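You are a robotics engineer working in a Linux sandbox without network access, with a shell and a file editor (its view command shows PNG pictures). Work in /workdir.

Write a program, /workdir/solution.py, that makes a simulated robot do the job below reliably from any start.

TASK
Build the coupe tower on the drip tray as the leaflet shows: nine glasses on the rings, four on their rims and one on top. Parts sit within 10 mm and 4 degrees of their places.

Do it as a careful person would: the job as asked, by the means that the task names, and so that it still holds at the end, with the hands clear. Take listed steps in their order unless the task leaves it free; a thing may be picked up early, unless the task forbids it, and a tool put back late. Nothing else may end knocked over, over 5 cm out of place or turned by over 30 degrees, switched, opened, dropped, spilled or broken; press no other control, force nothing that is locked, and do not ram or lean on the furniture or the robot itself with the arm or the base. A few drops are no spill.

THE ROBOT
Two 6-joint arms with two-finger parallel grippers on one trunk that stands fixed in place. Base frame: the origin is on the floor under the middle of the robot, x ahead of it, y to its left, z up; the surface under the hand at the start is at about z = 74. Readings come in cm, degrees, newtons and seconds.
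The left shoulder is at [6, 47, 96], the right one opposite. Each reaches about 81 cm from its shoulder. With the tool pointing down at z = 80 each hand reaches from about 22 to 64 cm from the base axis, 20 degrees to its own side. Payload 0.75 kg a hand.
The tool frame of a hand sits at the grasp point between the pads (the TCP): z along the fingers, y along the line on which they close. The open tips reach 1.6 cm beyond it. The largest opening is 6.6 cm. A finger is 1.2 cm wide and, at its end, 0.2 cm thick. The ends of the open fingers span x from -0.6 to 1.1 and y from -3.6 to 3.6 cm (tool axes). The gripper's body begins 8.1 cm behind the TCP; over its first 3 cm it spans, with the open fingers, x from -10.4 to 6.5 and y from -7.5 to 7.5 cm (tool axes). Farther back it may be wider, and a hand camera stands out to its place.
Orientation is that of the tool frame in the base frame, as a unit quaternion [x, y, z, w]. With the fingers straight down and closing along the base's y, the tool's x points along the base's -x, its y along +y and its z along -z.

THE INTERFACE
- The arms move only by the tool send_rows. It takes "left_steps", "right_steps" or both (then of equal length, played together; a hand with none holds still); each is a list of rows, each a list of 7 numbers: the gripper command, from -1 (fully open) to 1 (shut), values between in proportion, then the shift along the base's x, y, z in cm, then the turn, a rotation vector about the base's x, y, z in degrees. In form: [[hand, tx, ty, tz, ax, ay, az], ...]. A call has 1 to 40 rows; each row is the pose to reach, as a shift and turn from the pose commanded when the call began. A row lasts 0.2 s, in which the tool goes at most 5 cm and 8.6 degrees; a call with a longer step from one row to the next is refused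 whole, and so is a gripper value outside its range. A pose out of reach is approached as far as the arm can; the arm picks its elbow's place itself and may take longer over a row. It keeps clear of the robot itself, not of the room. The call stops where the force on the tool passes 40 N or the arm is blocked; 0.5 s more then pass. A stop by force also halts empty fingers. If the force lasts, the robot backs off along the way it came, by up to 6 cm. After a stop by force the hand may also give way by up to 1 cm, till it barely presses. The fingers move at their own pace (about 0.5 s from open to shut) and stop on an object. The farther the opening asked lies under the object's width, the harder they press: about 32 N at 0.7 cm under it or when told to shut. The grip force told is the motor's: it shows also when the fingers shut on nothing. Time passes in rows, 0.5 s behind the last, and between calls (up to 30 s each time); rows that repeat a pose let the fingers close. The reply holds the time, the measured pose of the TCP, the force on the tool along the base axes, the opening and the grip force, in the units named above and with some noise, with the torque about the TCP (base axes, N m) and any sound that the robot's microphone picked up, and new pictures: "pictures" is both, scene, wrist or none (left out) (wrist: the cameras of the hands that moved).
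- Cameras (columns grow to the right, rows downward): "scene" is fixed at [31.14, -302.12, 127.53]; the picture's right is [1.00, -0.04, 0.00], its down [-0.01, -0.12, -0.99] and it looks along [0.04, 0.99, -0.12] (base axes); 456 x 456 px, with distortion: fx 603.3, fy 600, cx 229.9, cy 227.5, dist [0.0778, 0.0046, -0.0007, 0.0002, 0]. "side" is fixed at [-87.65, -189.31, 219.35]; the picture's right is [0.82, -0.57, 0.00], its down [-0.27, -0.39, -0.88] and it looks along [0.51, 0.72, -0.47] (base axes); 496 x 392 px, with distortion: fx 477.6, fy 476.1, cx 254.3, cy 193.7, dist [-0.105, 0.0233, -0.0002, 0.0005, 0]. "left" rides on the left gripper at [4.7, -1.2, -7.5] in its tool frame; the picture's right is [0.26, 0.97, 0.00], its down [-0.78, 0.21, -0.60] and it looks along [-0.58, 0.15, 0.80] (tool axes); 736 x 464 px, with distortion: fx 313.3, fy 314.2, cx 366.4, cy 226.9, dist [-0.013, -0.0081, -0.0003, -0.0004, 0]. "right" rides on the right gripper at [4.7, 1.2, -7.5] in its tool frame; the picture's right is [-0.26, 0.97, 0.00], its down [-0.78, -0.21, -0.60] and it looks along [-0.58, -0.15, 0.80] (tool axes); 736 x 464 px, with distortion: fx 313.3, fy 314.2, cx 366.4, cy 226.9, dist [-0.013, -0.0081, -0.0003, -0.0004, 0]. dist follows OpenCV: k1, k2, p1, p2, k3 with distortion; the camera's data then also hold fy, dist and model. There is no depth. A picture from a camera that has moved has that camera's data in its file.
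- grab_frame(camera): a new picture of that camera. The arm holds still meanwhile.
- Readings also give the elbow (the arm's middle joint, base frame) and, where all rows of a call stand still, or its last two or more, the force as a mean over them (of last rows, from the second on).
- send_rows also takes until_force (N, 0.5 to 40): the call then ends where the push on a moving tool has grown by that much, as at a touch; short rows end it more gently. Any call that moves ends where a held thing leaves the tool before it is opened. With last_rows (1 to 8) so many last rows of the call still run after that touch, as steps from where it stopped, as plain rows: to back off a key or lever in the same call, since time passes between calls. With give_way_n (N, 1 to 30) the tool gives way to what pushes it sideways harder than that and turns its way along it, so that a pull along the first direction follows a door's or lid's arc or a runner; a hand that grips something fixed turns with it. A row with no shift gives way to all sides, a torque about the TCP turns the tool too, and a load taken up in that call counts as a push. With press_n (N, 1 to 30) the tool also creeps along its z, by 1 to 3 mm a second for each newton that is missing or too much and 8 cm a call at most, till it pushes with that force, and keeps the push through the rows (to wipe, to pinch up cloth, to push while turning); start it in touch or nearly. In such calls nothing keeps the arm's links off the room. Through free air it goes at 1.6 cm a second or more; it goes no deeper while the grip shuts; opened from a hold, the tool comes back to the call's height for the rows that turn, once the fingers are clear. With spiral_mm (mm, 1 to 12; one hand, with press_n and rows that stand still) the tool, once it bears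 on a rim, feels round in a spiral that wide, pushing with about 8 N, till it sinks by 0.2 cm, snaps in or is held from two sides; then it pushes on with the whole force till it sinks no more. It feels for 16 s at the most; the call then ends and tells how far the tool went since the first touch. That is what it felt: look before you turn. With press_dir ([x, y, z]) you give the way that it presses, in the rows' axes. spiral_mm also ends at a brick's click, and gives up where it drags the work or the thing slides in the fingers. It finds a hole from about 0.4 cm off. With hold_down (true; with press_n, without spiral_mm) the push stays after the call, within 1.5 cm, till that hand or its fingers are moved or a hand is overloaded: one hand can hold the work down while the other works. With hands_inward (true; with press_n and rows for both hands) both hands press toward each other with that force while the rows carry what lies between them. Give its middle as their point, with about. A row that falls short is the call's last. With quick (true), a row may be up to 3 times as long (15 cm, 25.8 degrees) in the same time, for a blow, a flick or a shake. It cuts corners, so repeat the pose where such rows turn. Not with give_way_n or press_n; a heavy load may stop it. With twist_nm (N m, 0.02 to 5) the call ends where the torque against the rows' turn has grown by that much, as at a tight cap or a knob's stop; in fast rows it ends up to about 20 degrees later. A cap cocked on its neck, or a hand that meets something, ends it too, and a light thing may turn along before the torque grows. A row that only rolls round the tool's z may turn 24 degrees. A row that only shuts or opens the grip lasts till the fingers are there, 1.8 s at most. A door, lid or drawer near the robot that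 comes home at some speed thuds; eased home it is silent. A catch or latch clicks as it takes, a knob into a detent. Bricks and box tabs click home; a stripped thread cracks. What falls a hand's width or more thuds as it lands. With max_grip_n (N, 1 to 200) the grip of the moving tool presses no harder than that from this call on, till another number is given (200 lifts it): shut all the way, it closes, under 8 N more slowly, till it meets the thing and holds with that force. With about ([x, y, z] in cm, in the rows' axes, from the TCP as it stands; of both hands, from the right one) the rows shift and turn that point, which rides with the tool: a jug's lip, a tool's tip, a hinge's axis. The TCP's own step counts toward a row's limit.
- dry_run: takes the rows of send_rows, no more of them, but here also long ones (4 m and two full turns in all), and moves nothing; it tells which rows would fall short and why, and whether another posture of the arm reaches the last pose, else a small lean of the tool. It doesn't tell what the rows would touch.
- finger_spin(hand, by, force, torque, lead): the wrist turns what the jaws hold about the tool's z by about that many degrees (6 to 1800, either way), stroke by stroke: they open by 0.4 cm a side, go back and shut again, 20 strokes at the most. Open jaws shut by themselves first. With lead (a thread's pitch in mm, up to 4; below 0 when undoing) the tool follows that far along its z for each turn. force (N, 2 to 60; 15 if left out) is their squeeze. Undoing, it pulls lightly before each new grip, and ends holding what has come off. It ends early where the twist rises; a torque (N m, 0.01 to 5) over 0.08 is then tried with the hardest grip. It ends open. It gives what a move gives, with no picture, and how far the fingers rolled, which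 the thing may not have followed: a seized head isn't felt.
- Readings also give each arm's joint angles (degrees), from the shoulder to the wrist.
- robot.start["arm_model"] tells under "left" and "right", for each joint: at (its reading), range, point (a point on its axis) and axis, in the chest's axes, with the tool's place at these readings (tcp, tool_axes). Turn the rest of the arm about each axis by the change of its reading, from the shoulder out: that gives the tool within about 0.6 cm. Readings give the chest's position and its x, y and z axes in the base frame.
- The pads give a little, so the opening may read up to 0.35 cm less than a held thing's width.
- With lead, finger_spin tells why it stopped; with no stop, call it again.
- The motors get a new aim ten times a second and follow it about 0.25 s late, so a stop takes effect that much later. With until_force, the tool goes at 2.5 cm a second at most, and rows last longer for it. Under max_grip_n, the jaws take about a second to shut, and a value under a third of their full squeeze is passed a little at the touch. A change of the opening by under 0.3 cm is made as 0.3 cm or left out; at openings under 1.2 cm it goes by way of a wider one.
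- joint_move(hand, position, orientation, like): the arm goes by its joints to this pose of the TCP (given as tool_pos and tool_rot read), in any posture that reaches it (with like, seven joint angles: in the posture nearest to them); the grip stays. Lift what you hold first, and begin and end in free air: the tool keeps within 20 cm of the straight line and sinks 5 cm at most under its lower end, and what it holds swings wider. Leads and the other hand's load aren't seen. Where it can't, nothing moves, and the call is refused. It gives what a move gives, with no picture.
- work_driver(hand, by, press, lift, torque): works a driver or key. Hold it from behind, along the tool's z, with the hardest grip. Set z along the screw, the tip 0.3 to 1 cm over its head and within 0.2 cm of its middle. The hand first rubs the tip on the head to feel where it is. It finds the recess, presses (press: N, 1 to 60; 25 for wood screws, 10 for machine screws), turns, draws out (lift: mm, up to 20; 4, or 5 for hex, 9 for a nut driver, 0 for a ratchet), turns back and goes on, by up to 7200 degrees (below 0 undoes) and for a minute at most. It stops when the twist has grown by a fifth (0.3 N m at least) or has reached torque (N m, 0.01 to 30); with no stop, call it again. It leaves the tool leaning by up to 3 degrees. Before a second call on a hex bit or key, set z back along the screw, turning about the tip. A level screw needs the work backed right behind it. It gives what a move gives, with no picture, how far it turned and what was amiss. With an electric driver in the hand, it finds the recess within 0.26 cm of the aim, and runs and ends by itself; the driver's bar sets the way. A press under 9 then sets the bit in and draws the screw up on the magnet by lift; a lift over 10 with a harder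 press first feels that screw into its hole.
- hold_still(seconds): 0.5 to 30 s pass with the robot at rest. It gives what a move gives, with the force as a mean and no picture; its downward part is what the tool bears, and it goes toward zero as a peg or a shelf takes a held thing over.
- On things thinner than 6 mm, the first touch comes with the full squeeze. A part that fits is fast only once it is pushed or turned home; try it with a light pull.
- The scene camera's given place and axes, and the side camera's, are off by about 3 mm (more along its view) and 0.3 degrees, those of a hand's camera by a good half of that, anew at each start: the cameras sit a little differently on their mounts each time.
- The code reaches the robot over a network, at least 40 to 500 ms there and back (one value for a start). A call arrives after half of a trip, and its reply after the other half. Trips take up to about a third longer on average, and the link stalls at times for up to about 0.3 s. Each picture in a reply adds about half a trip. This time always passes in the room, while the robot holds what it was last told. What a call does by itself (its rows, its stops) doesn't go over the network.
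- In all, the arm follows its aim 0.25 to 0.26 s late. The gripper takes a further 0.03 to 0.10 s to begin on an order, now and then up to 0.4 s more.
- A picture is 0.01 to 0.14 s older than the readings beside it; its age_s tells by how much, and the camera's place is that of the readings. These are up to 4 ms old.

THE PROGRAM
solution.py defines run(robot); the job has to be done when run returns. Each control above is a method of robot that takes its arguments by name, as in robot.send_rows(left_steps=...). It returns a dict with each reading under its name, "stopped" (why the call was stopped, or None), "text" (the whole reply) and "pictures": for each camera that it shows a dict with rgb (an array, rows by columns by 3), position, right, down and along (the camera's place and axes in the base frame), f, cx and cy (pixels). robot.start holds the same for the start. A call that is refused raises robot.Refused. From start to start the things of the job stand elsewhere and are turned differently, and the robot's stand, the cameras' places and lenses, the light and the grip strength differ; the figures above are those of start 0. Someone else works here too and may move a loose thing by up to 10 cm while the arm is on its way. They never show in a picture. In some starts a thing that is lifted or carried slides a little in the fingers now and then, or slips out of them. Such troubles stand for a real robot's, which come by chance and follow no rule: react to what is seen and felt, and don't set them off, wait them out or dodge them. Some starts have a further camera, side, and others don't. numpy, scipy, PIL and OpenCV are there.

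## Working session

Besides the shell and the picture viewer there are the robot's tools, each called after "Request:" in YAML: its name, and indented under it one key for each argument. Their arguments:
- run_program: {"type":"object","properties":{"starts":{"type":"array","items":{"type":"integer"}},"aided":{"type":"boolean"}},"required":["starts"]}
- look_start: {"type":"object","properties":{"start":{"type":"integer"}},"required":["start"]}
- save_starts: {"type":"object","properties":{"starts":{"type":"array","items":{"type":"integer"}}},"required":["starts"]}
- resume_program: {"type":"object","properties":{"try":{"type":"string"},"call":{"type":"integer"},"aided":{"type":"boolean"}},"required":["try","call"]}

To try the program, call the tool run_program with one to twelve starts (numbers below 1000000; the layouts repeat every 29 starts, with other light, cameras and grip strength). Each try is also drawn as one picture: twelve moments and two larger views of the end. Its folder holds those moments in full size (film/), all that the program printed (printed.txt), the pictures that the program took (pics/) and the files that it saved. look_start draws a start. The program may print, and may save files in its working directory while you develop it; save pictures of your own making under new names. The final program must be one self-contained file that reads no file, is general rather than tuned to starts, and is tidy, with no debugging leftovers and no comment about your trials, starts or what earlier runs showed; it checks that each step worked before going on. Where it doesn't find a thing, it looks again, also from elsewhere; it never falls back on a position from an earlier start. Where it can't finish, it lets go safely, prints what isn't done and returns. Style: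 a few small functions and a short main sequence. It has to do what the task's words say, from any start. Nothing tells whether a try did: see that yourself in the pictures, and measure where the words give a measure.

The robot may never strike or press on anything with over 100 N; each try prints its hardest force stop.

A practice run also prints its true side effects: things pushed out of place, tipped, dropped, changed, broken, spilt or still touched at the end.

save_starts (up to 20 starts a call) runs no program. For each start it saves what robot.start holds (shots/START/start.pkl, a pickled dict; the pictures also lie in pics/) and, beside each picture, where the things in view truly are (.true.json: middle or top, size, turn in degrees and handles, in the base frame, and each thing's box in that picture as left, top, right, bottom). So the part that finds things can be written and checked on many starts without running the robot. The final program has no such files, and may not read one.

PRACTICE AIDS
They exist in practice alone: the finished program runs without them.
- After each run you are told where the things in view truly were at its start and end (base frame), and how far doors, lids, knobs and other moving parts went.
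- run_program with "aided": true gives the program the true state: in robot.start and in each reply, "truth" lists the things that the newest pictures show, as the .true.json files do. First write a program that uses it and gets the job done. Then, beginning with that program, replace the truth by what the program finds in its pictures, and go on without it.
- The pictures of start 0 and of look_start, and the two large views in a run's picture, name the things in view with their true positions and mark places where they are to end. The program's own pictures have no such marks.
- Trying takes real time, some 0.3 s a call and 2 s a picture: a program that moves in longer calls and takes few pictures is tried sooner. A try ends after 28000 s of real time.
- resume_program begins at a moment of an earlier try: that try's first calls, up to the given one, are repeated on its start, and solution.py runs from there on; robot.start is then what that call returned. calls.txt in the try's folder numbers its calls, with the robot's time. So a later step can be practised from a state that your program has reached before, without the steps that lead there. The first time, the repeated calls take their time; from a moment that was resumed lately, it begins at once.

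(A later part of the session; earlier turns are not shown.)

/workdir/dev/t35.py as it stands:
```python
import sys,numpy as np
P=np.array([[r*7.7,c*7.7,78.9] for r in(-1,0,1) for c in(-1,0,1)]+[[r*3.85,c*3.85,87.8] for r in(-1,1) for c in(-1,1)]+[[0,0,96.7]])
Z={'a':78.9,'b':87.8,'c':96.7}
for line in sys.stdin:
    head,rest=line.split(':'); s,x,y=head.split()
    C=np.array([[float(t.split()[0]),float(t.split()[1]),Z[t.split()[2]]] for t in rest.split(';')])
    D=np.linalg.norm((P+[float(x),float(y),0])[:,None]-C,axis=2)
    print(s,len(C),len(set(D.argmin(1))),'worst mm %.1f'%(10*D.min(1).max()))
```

Request:
run_program:
  starts: [1022,1023,1024,1025,1026,1027]

```text
start 1022: the program ran to its end; ended at 725 s after 561 calls; force stops 0; side effects: none; picture: runs/032_start1022/film.png
truly, at the start (base frame, cm): coupe middle [33.0, 42.9, 78.4], turned -14.0 degrees; coupe middle [37.2, 21.7, 78.4], turned 90.0 degrees; coupe middle [47.8, 22.4, 78.4], turned 88.0 degrees; coupe middle [26.7, 24.1, 78.4], turned 128.0 degrees; coupe middle [46.8, 44.2, 78.4], turned -77.0 degrees; coupe middle [62.1, 31.8, 78.4], turned -39.0 degrees; coupe middle [48.3, 32.2, 78.4], turned 96.0 degrees; coupe middle [25.6, -16.0, 78.4], turned 91.0 degrees; coupe middle [40.8, -21.7, 78.4], turned 97.0 degrees; coupe middle [50.4, -16.1, 78.4], turned 91.0 degrees; coupe middle [26.9, -26.6, 78.4], turned 100.0 degrees; coupe middle [49.5, -36.0, 78.4], turned 79.0 degrees; coupe middle [60.6, -35.7, 78.4], turned -71.0 degrees; coupe middle [32.2, -38.0, 78.4], turned 115.0 degrees; drip tray middle [38.5, 2.0, 74.8], turned -90.0 degrees; tower leaflet middle [66.9, 2.0, 87.3], turned -90.0 degrees
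truly, at the end (base frame, cm): coupe middle [34.6, 6.0, 87.8], turned -64.0 degrees; coupe middle [46.4, 2.1, 78.9], turned 34.0 degrees; coupe middle [46.4, 9.9, 78.9], turned 75.0 degrees; coupe middle [38.6, 9.9, 78.9], turned 102.0 degrees; coupe middle [38.6, 2.1, 96.7], turned -158.0 degrees; coupe middle [30.7, 9.9, 78.9], turned 25.0 degrees; coupe middle [42.5, 6.1, 87.8], turned 57.0 degrees; coupe middle [38.6, 1.9, 78.9], turned 162.0 degrees; coupe middle [38.5, -6.1, 78.9], turned 118.0 degrees; coupe middle [46.4, -6.0, 78.9], turned 108.0 degrees; coupe middle [30.6, 2.0, 78.9], turned 138.0 degrees; coupe middle [42.4, -1.9, 87.8], turned 125.0 degrees; coupe middle [30.5, -5.8, 78.9], turned -127.0 degrees; coupe middle [34.7, -2.0, 87.8], turned 170.0 degrees; absinthe glass middle [36.2, -52.5, 79.0], turned 90.0 degrees; absinthe glass middle [26.7, -52.5, 79.0], turned 90.0 degrees
The tower stands.

start 1023: the program ran to its end; ended at 1003 s after 590 calls; force stops 0; side effects: none; picture: runs/032_start1023/film.png
truly, at the start (base frame, cm): coupe middle [30.5, 21.5, 78.4], turned 90.0 degrees; coupe middle [40.6, 21.2, 78.4], turned 84.0 degrees; coupe middle [51.5, 23.1, 78.4], turned -53.0 degrees; coupe middle [40.3, 32.1, 78.4], turned 86.0 degrees; coupe middle [36.1, 43.4, 78.4], turned -144.0 degrees; coupe middle [62.0, 37.0, 78.4], turned -58.0 degrees; coupe middle [46.8, 42.7, 78.4], turned -90.0 degrees; coupe middle [31.7, -17.4, 78.4], turned 93.0 degrees; coupe middle [42.0, -16.7, 78.4], turned 87.0 degrees; coupe middle [52.3, -16.7, 78.4], turned 78.0 degrees; coupe middle [36.6, -28.1, 78.4], turned 81.0 degrees; coupe middle [50.7, -36.6, 78.4], turned -75.0 degrees; coupe middle [62.7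, -26.6, 78.4], turned 92.0 degrees; coupe middle [35.2, -43.0, 78.4], turned 170.0 degrees; drip tray middle [43.5, 2.0, 74.8], turned -90.0 degrees; tower leaflet middle [70.5, 5.1, 87.3], turned -88.0 degrees
truly, at the end (base frame, cm): coupe middle [51.4, 9.9, 78.9], turned 71.0 degrees; coupe middle [51.8, 1.8, 78.9], turned 13.0 degrees; coupe middle [43.6, 10.0, 78.9], turned -77.0 degrees; coupe middle [35.7, 9.8, 78.9], turned 57.0 degrees; coupe middle [43.5, 1.8, 96.7], turned 122.0 degrees; coupe middle [47.2, 5.9, 87.8], turned -3.0 degrees; coupe middle [39.6, 6.0, 87.8], turned -152.0 degrees; coupe middle [35.8, 2.1, 78.9], turned 130.0 degrees; coupe middle [43.6, -5.9, 78.9], turned 112.0 degrees; coupe middle [43.4, 2.2, 78.9], turned 131.0 degrees; coupe middle [35.5, -5.9, 78.9], turned 106.0 degrees; coupe middle [47.6, -1.9, 87.8], turned 11.0 degrees; coupe middle [51.3, -5.9, 78.9], turned 21.0 degrees; coupe middle [39.6, -1.8, 87.8], turned -108.0 degrees; absinthe glass middle [41.2, -52.5, 79.0], turned 90.0 degrees; absinthe glass middle [31.7, -52.5, 79.0], turned 90.0 degrees
The tower stands.

start 1024: the program ran to its end; ended at 743 s after 535 calls; force stops 0; side effects: none; picture: runs/032_start1024/film.png
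truly, at the start (base frame, cm): coupe middle [25.2, 20.9, 78.4], turned 80.0 degrees; coupe middle [36.9, 14.9, 78.4], turned 86.0 degrees; coupe middle [46.5, 16.5, 78.4], turned 90.0 degrees; coupe middle [26.0, 32.7, 78.4], turned 99.0 degrees; coupe middle [41.9, 25.6, 78.4], turned 90.0 degrees; coupe middle [58.8, 29.6, 78.4], turned 111.0 degrees; coupe middle [43.6, 36.1, 78.4], turned 112.0 degrees; coupe middle [22.7, -21.2, 78.4], turned 85.0 degrees; coupe middle [39.9, -21.5, 78.4], turned 89.0 degrees; coupe middle [60.0, -37.8, 78.4], turned 113.0 degrees; coupe middle [29.8, -30.6, 78.4], turned 87.0 degrees; coupe middle [40.7, -33.4, 78.4], turned 97.0 degrees; coupe middle [49.2, -44.2, 78.4], turned 82.0 degrees; coupe middle [28.6, -46.5, 78.4], turned 56.0 degrees; drip tray middle [38.5, -3.0, 74.8], turned -90.0 degrees; tower leaflet middle [64.1, -6.4, 87.3], turned -94.0 degrees
truly, at the end (base frame, cm): coupe middle [38.6, 4.8, 78.9], turned 30.0 degrees; coupe middle [46.5, 4.7, 78.9], turned 61.0 degrees; coupe middle [38.5, -2.9, 78.9], turned 36.0 degrees; coupe middle [42.6, 1.0, 87.8], turned 20.0 degrees; coupe middle [30.7, 4.7, 78.9], turned 66.0 degrees; coupe middle [30.8, -3.2, 78.9], turned 132.0 degrees; coupe middle [34.6, 1.0, 87.8], turned 49.0 degrees; coupe middle [46.8, -10.9, 78.9], turned 151.0 degrees; coupe middle [46.3, -3.1, 78.9], turned 136.0 degrees; coupe middle [42.4, -6.9, 87.8], turned 59.0 degrees; coupe middle [38.7, -10.8, 78.9], turned 109.0 degrees; coupe middle [30.7, -10.7, 78.9], turned 138.0 degrees; coupe middle [34.7, -6.9, 87.8], turned 89.0 degrees; coupe middle [38.5, -2.9, 96.7], turned 164.0 degrees; absinthe glass middle [36.2, -57.5, 79.0], turned 90.0 degrees; absinthe glass middle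 [26.7, -57.5, 79.0], turned 90.0 degrees
The tower stands.

start 1025: the program ran to its end; ended at 852 s after 535 calls; force stops 0; side effects: none; picture: runs/032_start1025/film.png
truly, at the start (base frame, cm): coupe middle [25.3, 15.6, 78.4], turned 84.0 degrees; coupe middle [35.7, 16.2, 78.4], turned 87.0 degrees; coupe middle [46.4, 16.1, 78.4], turned 93.0 degrees; coupe middle [26.0, 25.6, 78.4], turned 83.0 degrees; coupe middle [42.5, 25.9, 78.4], turned 90.0 degrees; coupe middle [56.8, 33.3, 78.4], turned 33.0 degrees; coupe middle [44.7, 37.8, 78.4], turned 71.0 degrees; coupe middle [24.8, -22.1, 78.4], turned 72.0 degrees; coupe middle [35.6, -48.0, 78.4], turned -13.0 degrees; coupe middle [46.2, -24.4, 78.4], turned 95.0 degrees; coupe middle [36.3, -36.7, 78.4], turned -89.0 degrees; coupe middle [51.0, -45.1, 78.4], turned -36.0 degrees; coupe middle [58.0, -27.0, 78.4], turned 147.0 degrees; coupe middle [26.0, -33.9, 78.4], turned -95.0 degrees; drip tray middle [38.5, -3.0, 74.8], turned -90.0 degrees; tower leaflet middle [67.2, 1.7, 87.3], turned -94.0 degrees
truly, at the end (base frame, cm): coupe middle [46.5, 4.7, 78.9], turned 26.0 degrees; coupe middle [38.4, 4.6, 78.9], turned 71.0 degrees; coupe middle [38.4, -2.8, 78.9], turned 30.0 degrees; coupe middle [30.5, -3.3, 78.9], turned 27.0 degrees; coupe middle [30.6, 4.5, 78.9], turned 56.0 degrees; coupe middle [42.3, 0.9, 87.8], turned 72.0 degrees; coupe middle [34.5, 0.8, 87.8], turned 8.0 degrees; coupe middle [46.4, -3.0, 78.9], turned 141.0 degrees; coupe middle [38.5, -3.2, 96.7], turned 95.0 degrees; coupe middle [46.4, -10.9, 78.9], turned 120.0 degrees; coupe middle [42.5, -6.9, 87.8], turned -39.0 degrees; coupe middle [34.7, -7.1, 87.8], turned -39.0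 degrees; coupe middle [38.5, -10.8, 78.9], turned 116.0 degrees; coupe middle [30.5, -11.1, 78.9], turned -55.0 degrees; absinthe glass middle [36.2, -57.5, 79.0], turned 90.0 degrees; absinthe glass middle [26.7, -57.5, 79.0], turned 90.0 degrees
The tower stands.

start 1026: the program ran to its end; ended at 812 s after 579 calls; force stops 0; side effects: none; picture: runs/032_start1026/film.png
truly, at the start (base frame, cm): coupe middle [31.4, 20.6, 78.4], turned 78.0 degrees; coupe middle [41.0, 21.5, 78.4], turned 90.0 degrees; coupe middle [71.8, 25.4, 78.4], turned 149.0 degrees; coupe middle [34.6, 31.5, 78.4], turned 88.0 degrees; coupe middle [53.9, 28.1, 78.4], turned 65.0 degrees; coupe middle [66.8, 37.6, 78.4], turned 151.0 degrees; coupe middle [45.9, 39.4, 78.4], turned -14.0 degrees; coupe middle [30.6, -16.5, 78.4], turned 89.0 degrees; coupe middle [40.5, -16.8, 78.4], turned -5.0 degrees; coupe middle [53.3, -16.0, 78.4], turned 87.0 degrees; coupe middle [29.9, -28.3, 78.4], turned 83.0 degrees; coupe middle [46.2, -27.0, 78.4], turned 94.0 degrees; coupe middle [58.5, -36.1, 78.4], turned -130.0 degrees; coupe middle [32.5, -42.6, 78.4], turned -168.0 degrees; drip tray middle [43.5, 2.0, 74.8], turned -90.0 degrees; tower leaflet middle [73.1, -4.0, 87.3], turned -79.0 degrees
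truly, at the end (base frame, cm): coupe middle [51.3, 2.3, 78.9], turned 25.0 degrees; coupe middle [51.3, 9.9, 78.9], turned 65.0 degrees; coupe middle [39.5, 5.8, 87.8], turned 119.0 degrees; coupe middle [35.8, 9.9, 78.9], turned 66.0 degrees; coupe middle [47.4, 6.0, 87.8], turned 48.0 degrees; coupe middle [43.7, 9.6, 78.9], turned -135.0 degrees; coupe middle [43.5, 1.8, 96.7], turned -140.0 degrees; coupe middle [43.5, 1.8, 78.9], turned 148.0 degrees; coupe middle [43.4, -6.1, 78.9], turned 21.0 degrees; coupe middle [51.5, -6.0, 78.9], turned 122.0 degrees; coupe middle [35.6, -5.8, 78.9], turned 104.0 degrees; coupe middle [35.5, 2.0, 78.9], turned 156.0 degrees; coupe middle [47.6, -2.0, 87.8], turned -117.0 degrees; coupe middle [39.7, -2.1, 87.8], turned -79.0 degrees; absinthe glass middle [31.7, -52.5, 79.0], turned 90.0 degrees; absinthe glass middle [41.2, -52.5, 79.0], turned 90.0 degrees
Trying again: a coupe is not where it was.
The tower stands.

start 1027: the program ran to its end; ended at 650 s after 534 calls; force stops 0; side effects: none; picture: runs/032_start1027/film.png
truly, at the start (base frame, cm): coupe middle [28.6, 20.7, 78.4], turned 100.0 degrees; coupe middle [47.3, 20.5, 78.4], turned 78.0 degrees; coupe middle [69.1, 34.7, 78.4], turned 70.0 degrees; coupe middle [35.1, 30.8, 78.4], turned 86.0 degrees; coupe middle [45.0, 30.6, 78.4], turned 93.0 degrees; coupe middle [56.0, 33.7, 78.4], turned 111.0 degrees; coupe middle [45.0, 40.0, 78.4], turned 89.0 degrees; coupe middle [28.2, -18.8, 78.4], turned 97.0 degrees; coupe middle [43.5, -16.7, 78.4], turned 82.0 degrees; coupe middle [37.5, -29.6, 78.4], turned -122.0 degrees; coupe middle [33.5, -43.0, 78.4], turned 150.0 degrees; coupe middle [50.9, -28.3, 78.4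], turned -103.0 degrees; coupe middle [66.8, -27.8, 78.4], turned 150.0 degrees; coupe middle [56.2, -42.3, 78.4], turned -24.0 degrees; drip tray middle [43.5, 2.0, 74.8], turned -90.0 degrees; tower leaflet middle [68.7, 4.5, 87.3], turned -92.0 degrees
truly, at the end (base frame, cm): coupe middle [51.4, 9.6, 78.9], turned 80.0 degrees; coupe middle [51.6, 1.7, 78.9], turned 3.0 degrees; coupe middle [47.6, 5.8, 87.8], turned 97.0 degrees; coupe middle [35.6, 10.0, 78.9], turned 64.0 degrees; coupe middle [43.6, 10.0, 78.9], turned 62.0 degrees; coupe middle [39.5, 5.9, 87.8], turned 102.0 degrees; coupe middle [43.5, 1.9, 96.7], turned -39.0 degrees; coupe middle [43.3, -6.2, 78.9], turned 111.0 degrees; coupe middle [43.5, 1.8, 78.9], turned 144.0 degrees; coupe middle [35.4, -5.9, 78.9], turned -85.0 degrees; coupe middle [39.7, -2.0, 87.8], turned -130.0 degrees; coupe middle [35.5, 1.7, 78.9], turned -59.0 degrees; coupe middle [51.5, -5.8, 78.9], turned 97.0 degrees; coupe middle [47.7, -2.1, 87.8], turned 22.0 degrees; absinthe glass middle [41.2, -52.5, 79.0], turned 90.0 degrees; absinthe glass middle [31.7, -52.5, 79.0], turned 90.0 degrees
The tower stands.
```

```bash
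cd /workdir; python3 dev/t35.py <<'E' | tee -a dev/final_scores.txt
1022 38.5 2: 34.6 6.0 b;46.4 2.1 a;46.4 9.9 a;38.6 9.9 a;38.6 2.1 c;30.7 9.9 a;42.5 6.1 b;38.6 1.9 a;38.5 -6.1 a;46.4 -6.0 a;30.6 2.0 a;42.4 -1.9 b;30.5 -5.8 a;34.7 -2.0 b
1023 43.5 2: 51.4 9.9 a;51.8 1.8 a;43.6 10.0 a;35.7 9.8 a;43.5 1.8 c;47.2 5.9 b;39.6 6.0 b;35.8 2.1 a;43.6 -5.9 a;43.4 2.2 a;35.5 -5.9 a;47.6 -1.9 b;51.3 -5.9 a;39.6 -1.8 b
1024 38.5 -3: 38.6 4.8 a;46.5 4.7 a;38.5 -2.9 a;42.6 1.0 b;30.7 4.7 a;30.8 -3.2 a;34.6 1.0 b;46.8 -10.9 a;46.3 -3.1 a;42.4 -6.9 b;38.7 -10.8 a;30.7 -10.7 a;34.7 -6.9 b;38.5 -2.9 c
1025 38.5 -3: 46.5 4.7 a;38.4 4.6 a;38.4 -2.8 a;30.5 -3.3 a;30.6 4.5 a;42.3 0.9 b;34.5 0.8 b;46.4 -3.0 a;38.5 -3.2 c;46.4 -10.9 a;42.5 -6.9 b;34.7 -7.1 b;38.5 -10.8 a;30.5 -11.1 a
1026 43.5 2: 51.3 2.3 a;51.3 9.9 a;39.5 5.8 b;35.8 9.9 a;47.4 6.0 b;43.7 9.6 a;43.5 1.8 c;43.5 1.8 a;43.4 -6.1 a;51.5 -6.0 a;35.6 -5.8 a;35.5 2.0 a;47.6 -2.0 b;39.7 -2.1 b
1027 43.5 2: 51.4 9.6 a;51.6 1.7 a;47.6 5.8 b;35.6 10.0 a;43.6 10.0 a;39.5 5.9 b;43.5 1.9 c;43.3 -6.2 a;43.5 1.8 a;35.4 -5.9 a;39.7 -2.0 b;35.5 1.7 a;51.5 -5.8 a;47.7 -2.1 b
E
```

```text
1022 14 14 worst mm 4.0
1023 14 14 worst mm 6.3
1024 14 14 worst mm 6.3
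1025 14 14 worst mm 5.0
1026 14 14 worst mm 4.2
1027 14 14 worst mm 5.4
```

Request:
run_program:
  starts: [1028,1029,1030,1031,1032,1033]

```text
start 1028: the program ran to its end; ended at 748 s after 583 calls; force stops 0; side effects: none; picture: runs/033_start1028/film.png
truly, at the start (base frame, cm): coupe middle [31.0, 20.8, 78.4], turned 87.0 degrees; coupe middle [41.0, 21.5, 78.4], turned 90.0 degrees; coupe middle [50.5, 24.3, 78.4], turned 90.0 degrees; coupe middle [36.0, 32.7, 78.4], turned 87.0 degrees; coupe middle [49.2, 37.6, 78.4], turned 148.0 degrees; coupe middle [65.4, 29.4, 78.4], turned -71.0 degrees; coupe middle [29.3, 45.9, 78.4], turned 56.0 degrees; coupe middle [27.8, -17.1, 78.4], turned 86.0 degrees; coupe middle [45.8, -17.6, 78.4], turned 88.0 degrees; coupe middle [49.4, -40.9, 78.4], turned 55.0 degrees; coupe middle [31.1, -28.0, 78.4], turned 101.0 degrees; coupe middle [45.4, -29.9, 78.4], turned 80.0 degrees; coupe middle [61.5, -29.7, 78.4], turned 140.0 degrees; coupe middle [30.3, -41.1, 78.4], turned 133.0 degrees; drip tray middle [43.5, 2.0, 74.8], turned -90.0 degrees; tower leaflet middle [71.3, -0.7, 87.3], turned -84.0 degrees
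truly, at the end (base frame, cm): coupe middle [51.5, 9.8, 78.9], turned 70.0 degrees; coupe middle [43.5, 9.7, 78.9], turned 72.0 degrees; coupe middle [35.6, 9.9, 78.9], turned 104.0 degrees; coupe middle [47.6, 6.0, 87.8], turned 20.0 degrees; coupe middle [39.5, 5.9, 87.8], turned 96.0 degrees; coupe middle [51.4, 1.9, 78.9], turned -40.0 degrees; coupe middle [43.4, 1.9, 96.7], turned -80.0 degrees; coupe middle [51.5, -6.0, 78.9], turned 129.0 degrees; coupe middle [43.7, 1.8, 78.9], turned 148.0 degrees; coupe middle [47.8, -2.2, 87.8], turned 152.0 degrees; coupe middle [35.6, 2.0, 78.9], turned 143.0 degrees; coupe middle [35.6, -6.1, 78.9], turned 115.0 degrees; coupe middle [43.6, -6.0, 78.9], turned 47.0 degrees; coupe middle [39.8, -2.2, 87.8], turned -157.0 degrees; absinthe glass middle [41.2, -52.5, 79.0], turned 90.0 degrees; absinthe glass middle [31.7, -52.5, 79.0], turned 90.0 degrees
Trying again: a coupe is not where it was.
The tower stands.

start 1029: the program ran to its end; ended at 837 s after 634 calls; force stops 0; side effects: none; picture: runs/033_start1029/film.png
truly, at the start (base frame, cm): coupe middle [23.1, 20.6, 78.4], turned 85.0 degrees; coupe middle [39.3, 20.3, 78.4], turned 90.0 degrees; coupe middle [58.3, 31.1, 78.4], turned 164.0 degrees; coupe middle [30.4, 32.5, 78.4], turned 73.0 degrees; coupe middle [42.6, 29.5, 78.4], turned 89.0 degrees; coupe middle [48.9, 19.8, 78.4], turned 180.0 degrees; coupe middle [42.7, 40.4, 78.4], turned -57.0 degrees; coupe middle [23.6, -17.3, 78.4], turned 94.0 degrees; coupe middle [35.4, -16.7, 78.4], turned 84.0 degrees; coupe middle [51.6, -35.6, 78.4], turned -13.0 degrees; coupe middle [31.5, -26.9, 78.4], turned 89.0 degrees; coupe middle [41.3, -26.7, 78.4], turned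 90.0 degrees; coupe middle [50.0, -16.4, 78.4], turned 1.0 degrees; coupe middle [38.5, -39.9, 78.4], turned 126.0 degrees; drip tray middle [38.5, 2.0, 74.8], turned -90.0 degrees; tower leaflet middle [66.9, 2.0, 87.3], turned -90.0 degrees
truly, at the end (base frame, cm): coupe middle [38.4, 10.0, 78.9], turned 20.0 degrees; coupe middle [46.5, 10.0, 78.9], turned 70.0 degrees; coupe middle [34.7, 6.2, 87.8], turned -157.0 degrees; coupe middle [42.7, 6.1, 87.8], turned 24.0 degrees; coupe middle [30.7, 9.7, 78.9], turned 51.0 degrees; coupe middle [46.5, 2.1, 78.9], turned 142.0 degrees; coupe middle [38.7, 1.9, 96.7], turned -167.0 degrees; coupe middle [38.4, -6.1, 78.9], turned 156.0 degrees; coupe middle [38.4, 1.9, 78.9], turned 111.0 degrees; coupe middle [42.7, -2.1, 87.8], turned 13.0 degrees; coupe middle [30.7, -5.9, 78.9], turned 106.0 degrees; coupe middle [30.4, 2.1, 78.9], turned 124.0 degrees; coupe middle [46.4, -6.1, 78.9], turned 16.0 degrees; coupe middle [34.5, -1.8, 87.8], turned -174.0 degrees; absinthe glass middle [36.2, -52.5, 79.0], turned 90.0 degrees; absinthe glass middle [26.7, -52.5, 79.0], turned 90.0 degrees
Trying again: the right arm stopped: stopped in row 5 (right hand): the held thing left the tool; the commanded pose is now the measured one.
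The tower stands.

start 1030: the program ran to its end; ended at 665 s after 535 calls; force stops 0; side effects: none; picture: runs/033_start1030/film.png
truly, at the start (base frame, cm): coupe middle [26.2, 15.8, 78.4], turned 78.0 degrees; coupe middle [37.2, 15.1, 78.4], turned 89.0 degrees; coupe middle [46.5, 16.5, 78.4], turned 90.0 degrees; coupe middle [28.6, 26.2, 78.4], turned 76.0 degrees; coupe middle [44.4, 31.6, 78.4], turned -168.0 degrees; coupe middle [61.6, 26.5, 78.4], turned -146.0 degrees; coupe middle [33.0, 36.7, 78.4], turned -168.0 degrees; coupe middle [25.2, -21.7, 78.4], turned 92.0 degrees; coupe middle [35.1, -21.5, 78.4], turned 90.0 degrees; coupe middle [44.8, -23.7, 78.4], turned 85.0 degrees; coupe middle [24.6, -32.7, 78.4], turned 91.0 degrees; coupe middle [43.5, -42.9, 78.4], turned -158.0 degrees; coupe middle [58.3, -37.8, 78.4], turned -117.0 degrees; coupe middle [29.0, -48.2, 78.4], turned -168.0 degrees; drip tray middle [38.5, -3.0, 74.8], turned -90.0 degrees; tower leaflet middle [65.4, -6.2, 87.3], turned -85.0 degrees
truly, at the end (base frame, cm): coupe middle [38.6, -3.1, 78.9], turned 16.0 degrees; coupe middle [46.3, 5.0, 78.9], turned 53.0 degrees; coupe middle [38.5, 5.0, 78.9], turned 72.0 degrees; coupe middle [30.6, -3.0, 78.9], turned 47.0 degrees; coupe middle [42.4, 1.1, 87.8], turned 105.0 degrees; coupe middle [30.5, 4.8, 78.9], turned -87.0 degrees; coupe middle [34.6, 0.9, 87.8], turned 133.0 degrees; coupe middle [46.4, -10.9, 78.9], turned 143.0 degrees; coupe middle [46.4, -3.1, 78.9], turned 134.0 degrees; coupe middle [38.6, -10.8, 78.9], turned 111.0 degrees; coupe middle [30.6, -10.9, 78.9], turned 141.0 degrees; coupe middle [34.6, -7.1, 87.8], turned -105.0 degrees; coupe middle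 [42.5, -7.0, 87.8], turned -149.0 degrees; coupe middle [38.5, -3.1, 96.7], turned -56.0 degrees; absinthe glass middle [36.2, -57.5, 79.0], turned 90.0 degrees; absinthe glass middle [26.7, -57.5, 79.0], turned 90.0 degrees
The tower stands.

start 1031: the program ran to its end; ended at 1004 s after 580 calls; force stops 0; side effects: none; picture: runs/033_start1031/film.png
truly, at the start (base frame, cm): coupe middle [24.3, 15.9, 78.4], turned 96.0 degrees; coupe middle [38.1, 15.2, 78.4], turned 91.0 degrees; coupe middle [51.3, 25.0, 78.4], turned -118.0 degrees; coupe middle [48.3, 35.5, 78.4], turned 89.0 degrees; coupe middle [36.5, 24.4, 78.4], turned 89.0 degrees; coupe middle [62.5, 30.8, 78.4], turned -175.0 degrees; coupe middle [28.8, 35.3, 78.4], turned -82.0 degrees; coupe middle [23.3, -22.4, 78.4], turned 103.0 degrees; coupe middle [36.1, -21.7, 78.4], turned -99.0 degrees; coupe middle [52.2, -30.8, 78.4], turned -62.0 degrees; coupe middle [31.5, -38.1, 78.4], turned 6.0 degrees; coupe middle [41.3, -31.7, 78.4], turned 90.0 degrees; coupe middle [54.3, -46.0, 78.4], turned -152.0 degrees; coupe middle [36.5, -48.5, 78.4], turned 177.0 degrees; drip tray middle [38.5, -3.0, 74.8], turned -90.0 degrees; tower leaflet middle [66.9, -3.0, 87.3], turned -90.0 degrees
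truly, at the end (base frame, cm): coupe middle [38.6, -3.1, 78.9], turned 13.0 degrees; coupe middle [46.4, 5.0, 78.9], turned 67.0 degrees; coupe middle [30.7, -3.1, 78.9], turned -125.0 degrees; coupe middle [34.6, 1.1, 87.8], turned 54.0 degrees; coupe middle [38.5, 4.8, 78.9], turned 72.0 degrees; coupe middle [30.6, 4.7, 78.9], turned -109.0 degrees; coupe middle [42.5, 0.9, 87.8], turned -149.0 degrees; coupe middle [46.3, -10.8, 78.9], turned 164.0 degrees; coupe middle [46.3, -3.0, 78.9], turned -48.0 degrees; coupe middle [38.5, -10.8, 78.9], turned -95.0 degrees; coupe middle [42.4, -7.1, 87.8], turned 65.0 degrees; coupe middle [30.7, -10.8, 78.9], turned 128.0 degrees; coupe middle [34.6, -6.9, 87.8], turned -168.0 degrees; coupe middle [38.5, -3.1, 96.7], turned -68.0 degrees; absinthe glass middle [36.2, -57.5, 79.0], turned 90.0 degrees; absinthe glass middle [26.7, -57.5, 79.0], turned 90.0 degrees
Trying again: a coupe is not where it was.
The tower stands.

start 1032: the program ran to its end; ended at 792 s after 531 calls; force stops 0; side effects: none; picture: runs/033_start1032/film.png
truly, at the start (base frame, cm): coupe middle [30.2, 20.9, 78.4], turned -75.0 degrees; coupe middle [40.4, 20.4, 78.4], turned 83.0 degrees; coupe middle [46.0, 41.4, 78.4], turned 169.0 degrees; coupe middle [26.5, 30.8, 78.4], turned 92.0 degrees; coupe middle [48.8, 30.8, 78.4], turned -91.0 degrees; coupe middle [59.5, 33.7, 78.4], turned -119.0 degrees; coupe middle [27.6, 40.4, 78.4], turned -2.0 degrees; coupe middle [23.6, -16.0, 78.4], turned 92.0 degrees; coupe middle [36.3, -17.2, 78.4], turned 91.0 degrees; coupe middle [46.6, -17.3, 78.4], turned 91.0 degrees; coupe middle [28.4, -28.9, 78.4], turned -105.0 degrees; coupe middle [41.3, -26.7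, 78.4], turned 90.0 degrees; coupe middle [63.3, -29.5, 78.4], turned -42.0 degrees; coupe middle [46.8, -39.9, 78.4], turned 47.0 degrees; drip tray middle [38.5, 2.0, 74.8], turned -90.0 degrees; tower leaflet middle [65.6, 0.0, 87.3], turned -85.0 degrees
truly, at the end (base frame, cm): coupe middle [46.3, 9.9, 78.9], turned -88.0 degrees; coupe middle [46.5, 2.0, 78.9], turned 27.0 degrees; coupe middle [38.4, 2.1, 96.7], turned 82.0 degrees; coupe middle [30.7, 9.8, 78.9], turned 63.0 degrees; coupe middle [38.5, 9.9, 78.9], turned -107.0 degrees; coupe middle [42.5, 6.1, 87.8], turned -65.0 degrees; coupe middle [34.6, 5.8, 87.8], turned -47.0 degrees; coupe middle [46.5, -5.8, 78.9], turned 155.0 degrees; coupe middle [38.6, 2.0, 78.9], turned 137.0 degrees; coupe middle [38.4, -6.0, 78.9], turned 109.0 degrees; coupe middle [42.5, -2.1, 87.8], turned -43.0 degrees; coupe middle [30.5, -6.0, 78.9], turned 114.0 degrees; coupe middle [30.6, 2.1, 78.9], turned -104.0 degrees; coupe middle [34.8, -2.0, 87.8], turned 87.0 degrees; absinthe glass middle [36.2, -52.5, 79.0], turned 90.0 degrees; absinthe glass middle [26.7, -52.5, 79.0], turned 90.0 degrees
The tower stands.

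start 1033: the program ran to its end; ended at 733 s after 580 calls; force stops 0; side effects: none; picture: runs/033_start1033/film.png
truly, at the start (base frame, cm): coupe middle [24.5, 16.3, 78.4], turned 87.0 degrees; coupe middle [34.2, 16.3, 78.4], turned -89.0 degrees; coupe middle [45.9, 15.7, 78.4], turned 83.0 degrees; coupe middle [23.8, 28.4, 78.4], turned 89.0 degrees; coupe middle [49.0, 35.5, 78.4], turned 163.0 degrees; coupe middle [58.6, 24.2, 78.4], turned 77.0 degrees; coupe middle [37.9, 32.4, 78.4], turned 72.0 degrees; coupe middle [24.5, -22.0, 78.4], turned 89.0 degrees; coupe middle [35.8, -21.5, 78.4], turned 79.0 degrees; coupe middle [47.0, -28.0, 78.4], turned 9.0 degrees; coupe middle [33.8, -33.3, 78.4], turned -84.0 degrees; coupe middle [50.7, -44.4, 78.4], turned 156.0 degrees; coupe middle [57.8, -33.3, 78.4], turned 106.0 degrees; coupe middle [36.3, -46.2, 78.4], turned -104.0 degrees; drip tray middle [38.5, -3.0, 74.8], turned -90.0 degrees; tower leaflet middle [64.7, -5.3, 87.3], turned -95.0 degrees
truly, at the end (base frame, cm): coupe middle [38.6, -2.7, 78.9], turned 4.0 degrees; coupe middle [38.3, 5.0, 78.9], turned -106.0 degrees; coupe middle [46.4, 4.9, 78.9], turned 44.0 degrees; coupe middle [30.6, 4.9, 78.9], turned 31.0 degrees; coupe middle [34.6, 1.1, 87.8], turned 132.0 degrees; coupe middle [30.6, -3.0, 78.9], turned 100.0 degrees; coupe middle [42.3, 0.9, 87.8], turned 2.0 degrees; coupe middle [46.4, -10.8, 78.9], turned 140.0 degrees; coupe middle [46.3, -3.1, 78.9], turned 122.0 degrees; coupe middle [38.4, -10.9, 78.9], turned 30.0 degrees; coupe middle [30.3, -11.0, 78.9], turned -50.0 degrees; coupe middle [34.5, -7.1, 87.8], turned 153.0 degrees; coupe middle [42.5, -6.7, 87.8], turned 70.0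 degrees; coupe middle [38.6, -3.0, 96.7], turned 6.0 degrees; absinthe glass middle [36.2, -57.5, 79.0], turned 90.0 degrees; absinthe glass middle [26.7, -57.5, 79.0], turned 90.0 degrees
Trying again: a coupe is not where it was.
The tower stands.
```

```bash
cd /workdir; python3 dev/t35.py <<'E' | tee -a dev/final_scores.txt
1028 43.5 2: 51.5 9.8 a;43.5 9.7 a;35.6 9.9 a;47.6 6.0 b;39.5 5.9 b;51.4 1.9 a;43.4 1.9 c;51.5 -6.0 a;43.7 1.8 a;47.8 -2.2 b;35.6 2.0 a;35.6 -6.1 a;43.6 -6.0 a;39.8 -2.2 b
1029 38.5 2: 38.4 10.0 a;46.5 10.0 a;34.7 6.2 b;42.7 6.1 b;30.7 9.7 a;46.5 2.1 a;38.7 1.9 c;38.4 -6.1 a;38.4 1.9 a;42.7 -2.1 b;30.7 -5.9 a;30.4 2.1 a;46.4 -6.1 a;34.5 -1.8 b
1030 38.5 -3: 38.6 -3.1 a;46.3 5.0 a;38.5 5.0 a;30.6 -3.0 a;42.4 1.1 b;30.5 4.8 a;34.6 0.9 b;46.4 -10.9 a;46.4 -3.1 a;38.6 -10.8 a;30.6 -10.9 a;34.6 -7.1 b;42.5 -7.0 b;38.5 -3.1 c
1031 38.5 -3: 38.6 -3.1 a;46.4 5.0 a;30.7 -3.1 a;34.6 1.1 b;38.5 4.8 a;30.6 4.7 a;42.5 0.9 b;46.3 -10.8 a;46.3 -3.0 a;38.5 -10.8 a;42.4 -7.1 b;30.7 -10.8 a;34.6 -6.9 b;38.5 -3.1 c
1032 38.5 2: 46.3 9.9 a;46.5 2.0 a;38.4 2.1 c;30.7 9.8 a;38.5 9.9 a;42.5 6.1 b;34.6 5.8 b;46.5 -5.8 a;38.6 2.0 a;38.4 -6.0 a;42.5 -2.1 b;30.5 -6.0 a;30.6 2.1 a;34.8 -2.0 b
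1033 38.5 -3: 38.6 -2.7 a;38.3 5.0 a;46.4 4.9 a;30.6 4.9 a;34.6 1.1 b;30.6 -3.0 a;42.3 0.9 b;46.4 -10.8 a;46.3 -3.1 a;38.4 -10.9 a;30.3 -11.0 a;34.5 -7.1 b;42.5 -6.7 b;38.6 -3.0 c
E
md5sum solution.py; ls runs/033_start1029 | head; grep -n -i "left the tool" runs/033_start1029/calls.txt | head
```

```text
1028 14 14 worst mm 5.7
1029 14 14 worst mm 4.5
1030 14 14 worst mm 3.2
1031 14 14 worst mm 3.6
1032 14 14 worst mm 4.2
1033 14 14 worst mm 5.8
6d9da2d6e982b72823ea068f8eb1862a  solution.py
calls.txt
film
film.png
pics
printed.txt
solution.py
```

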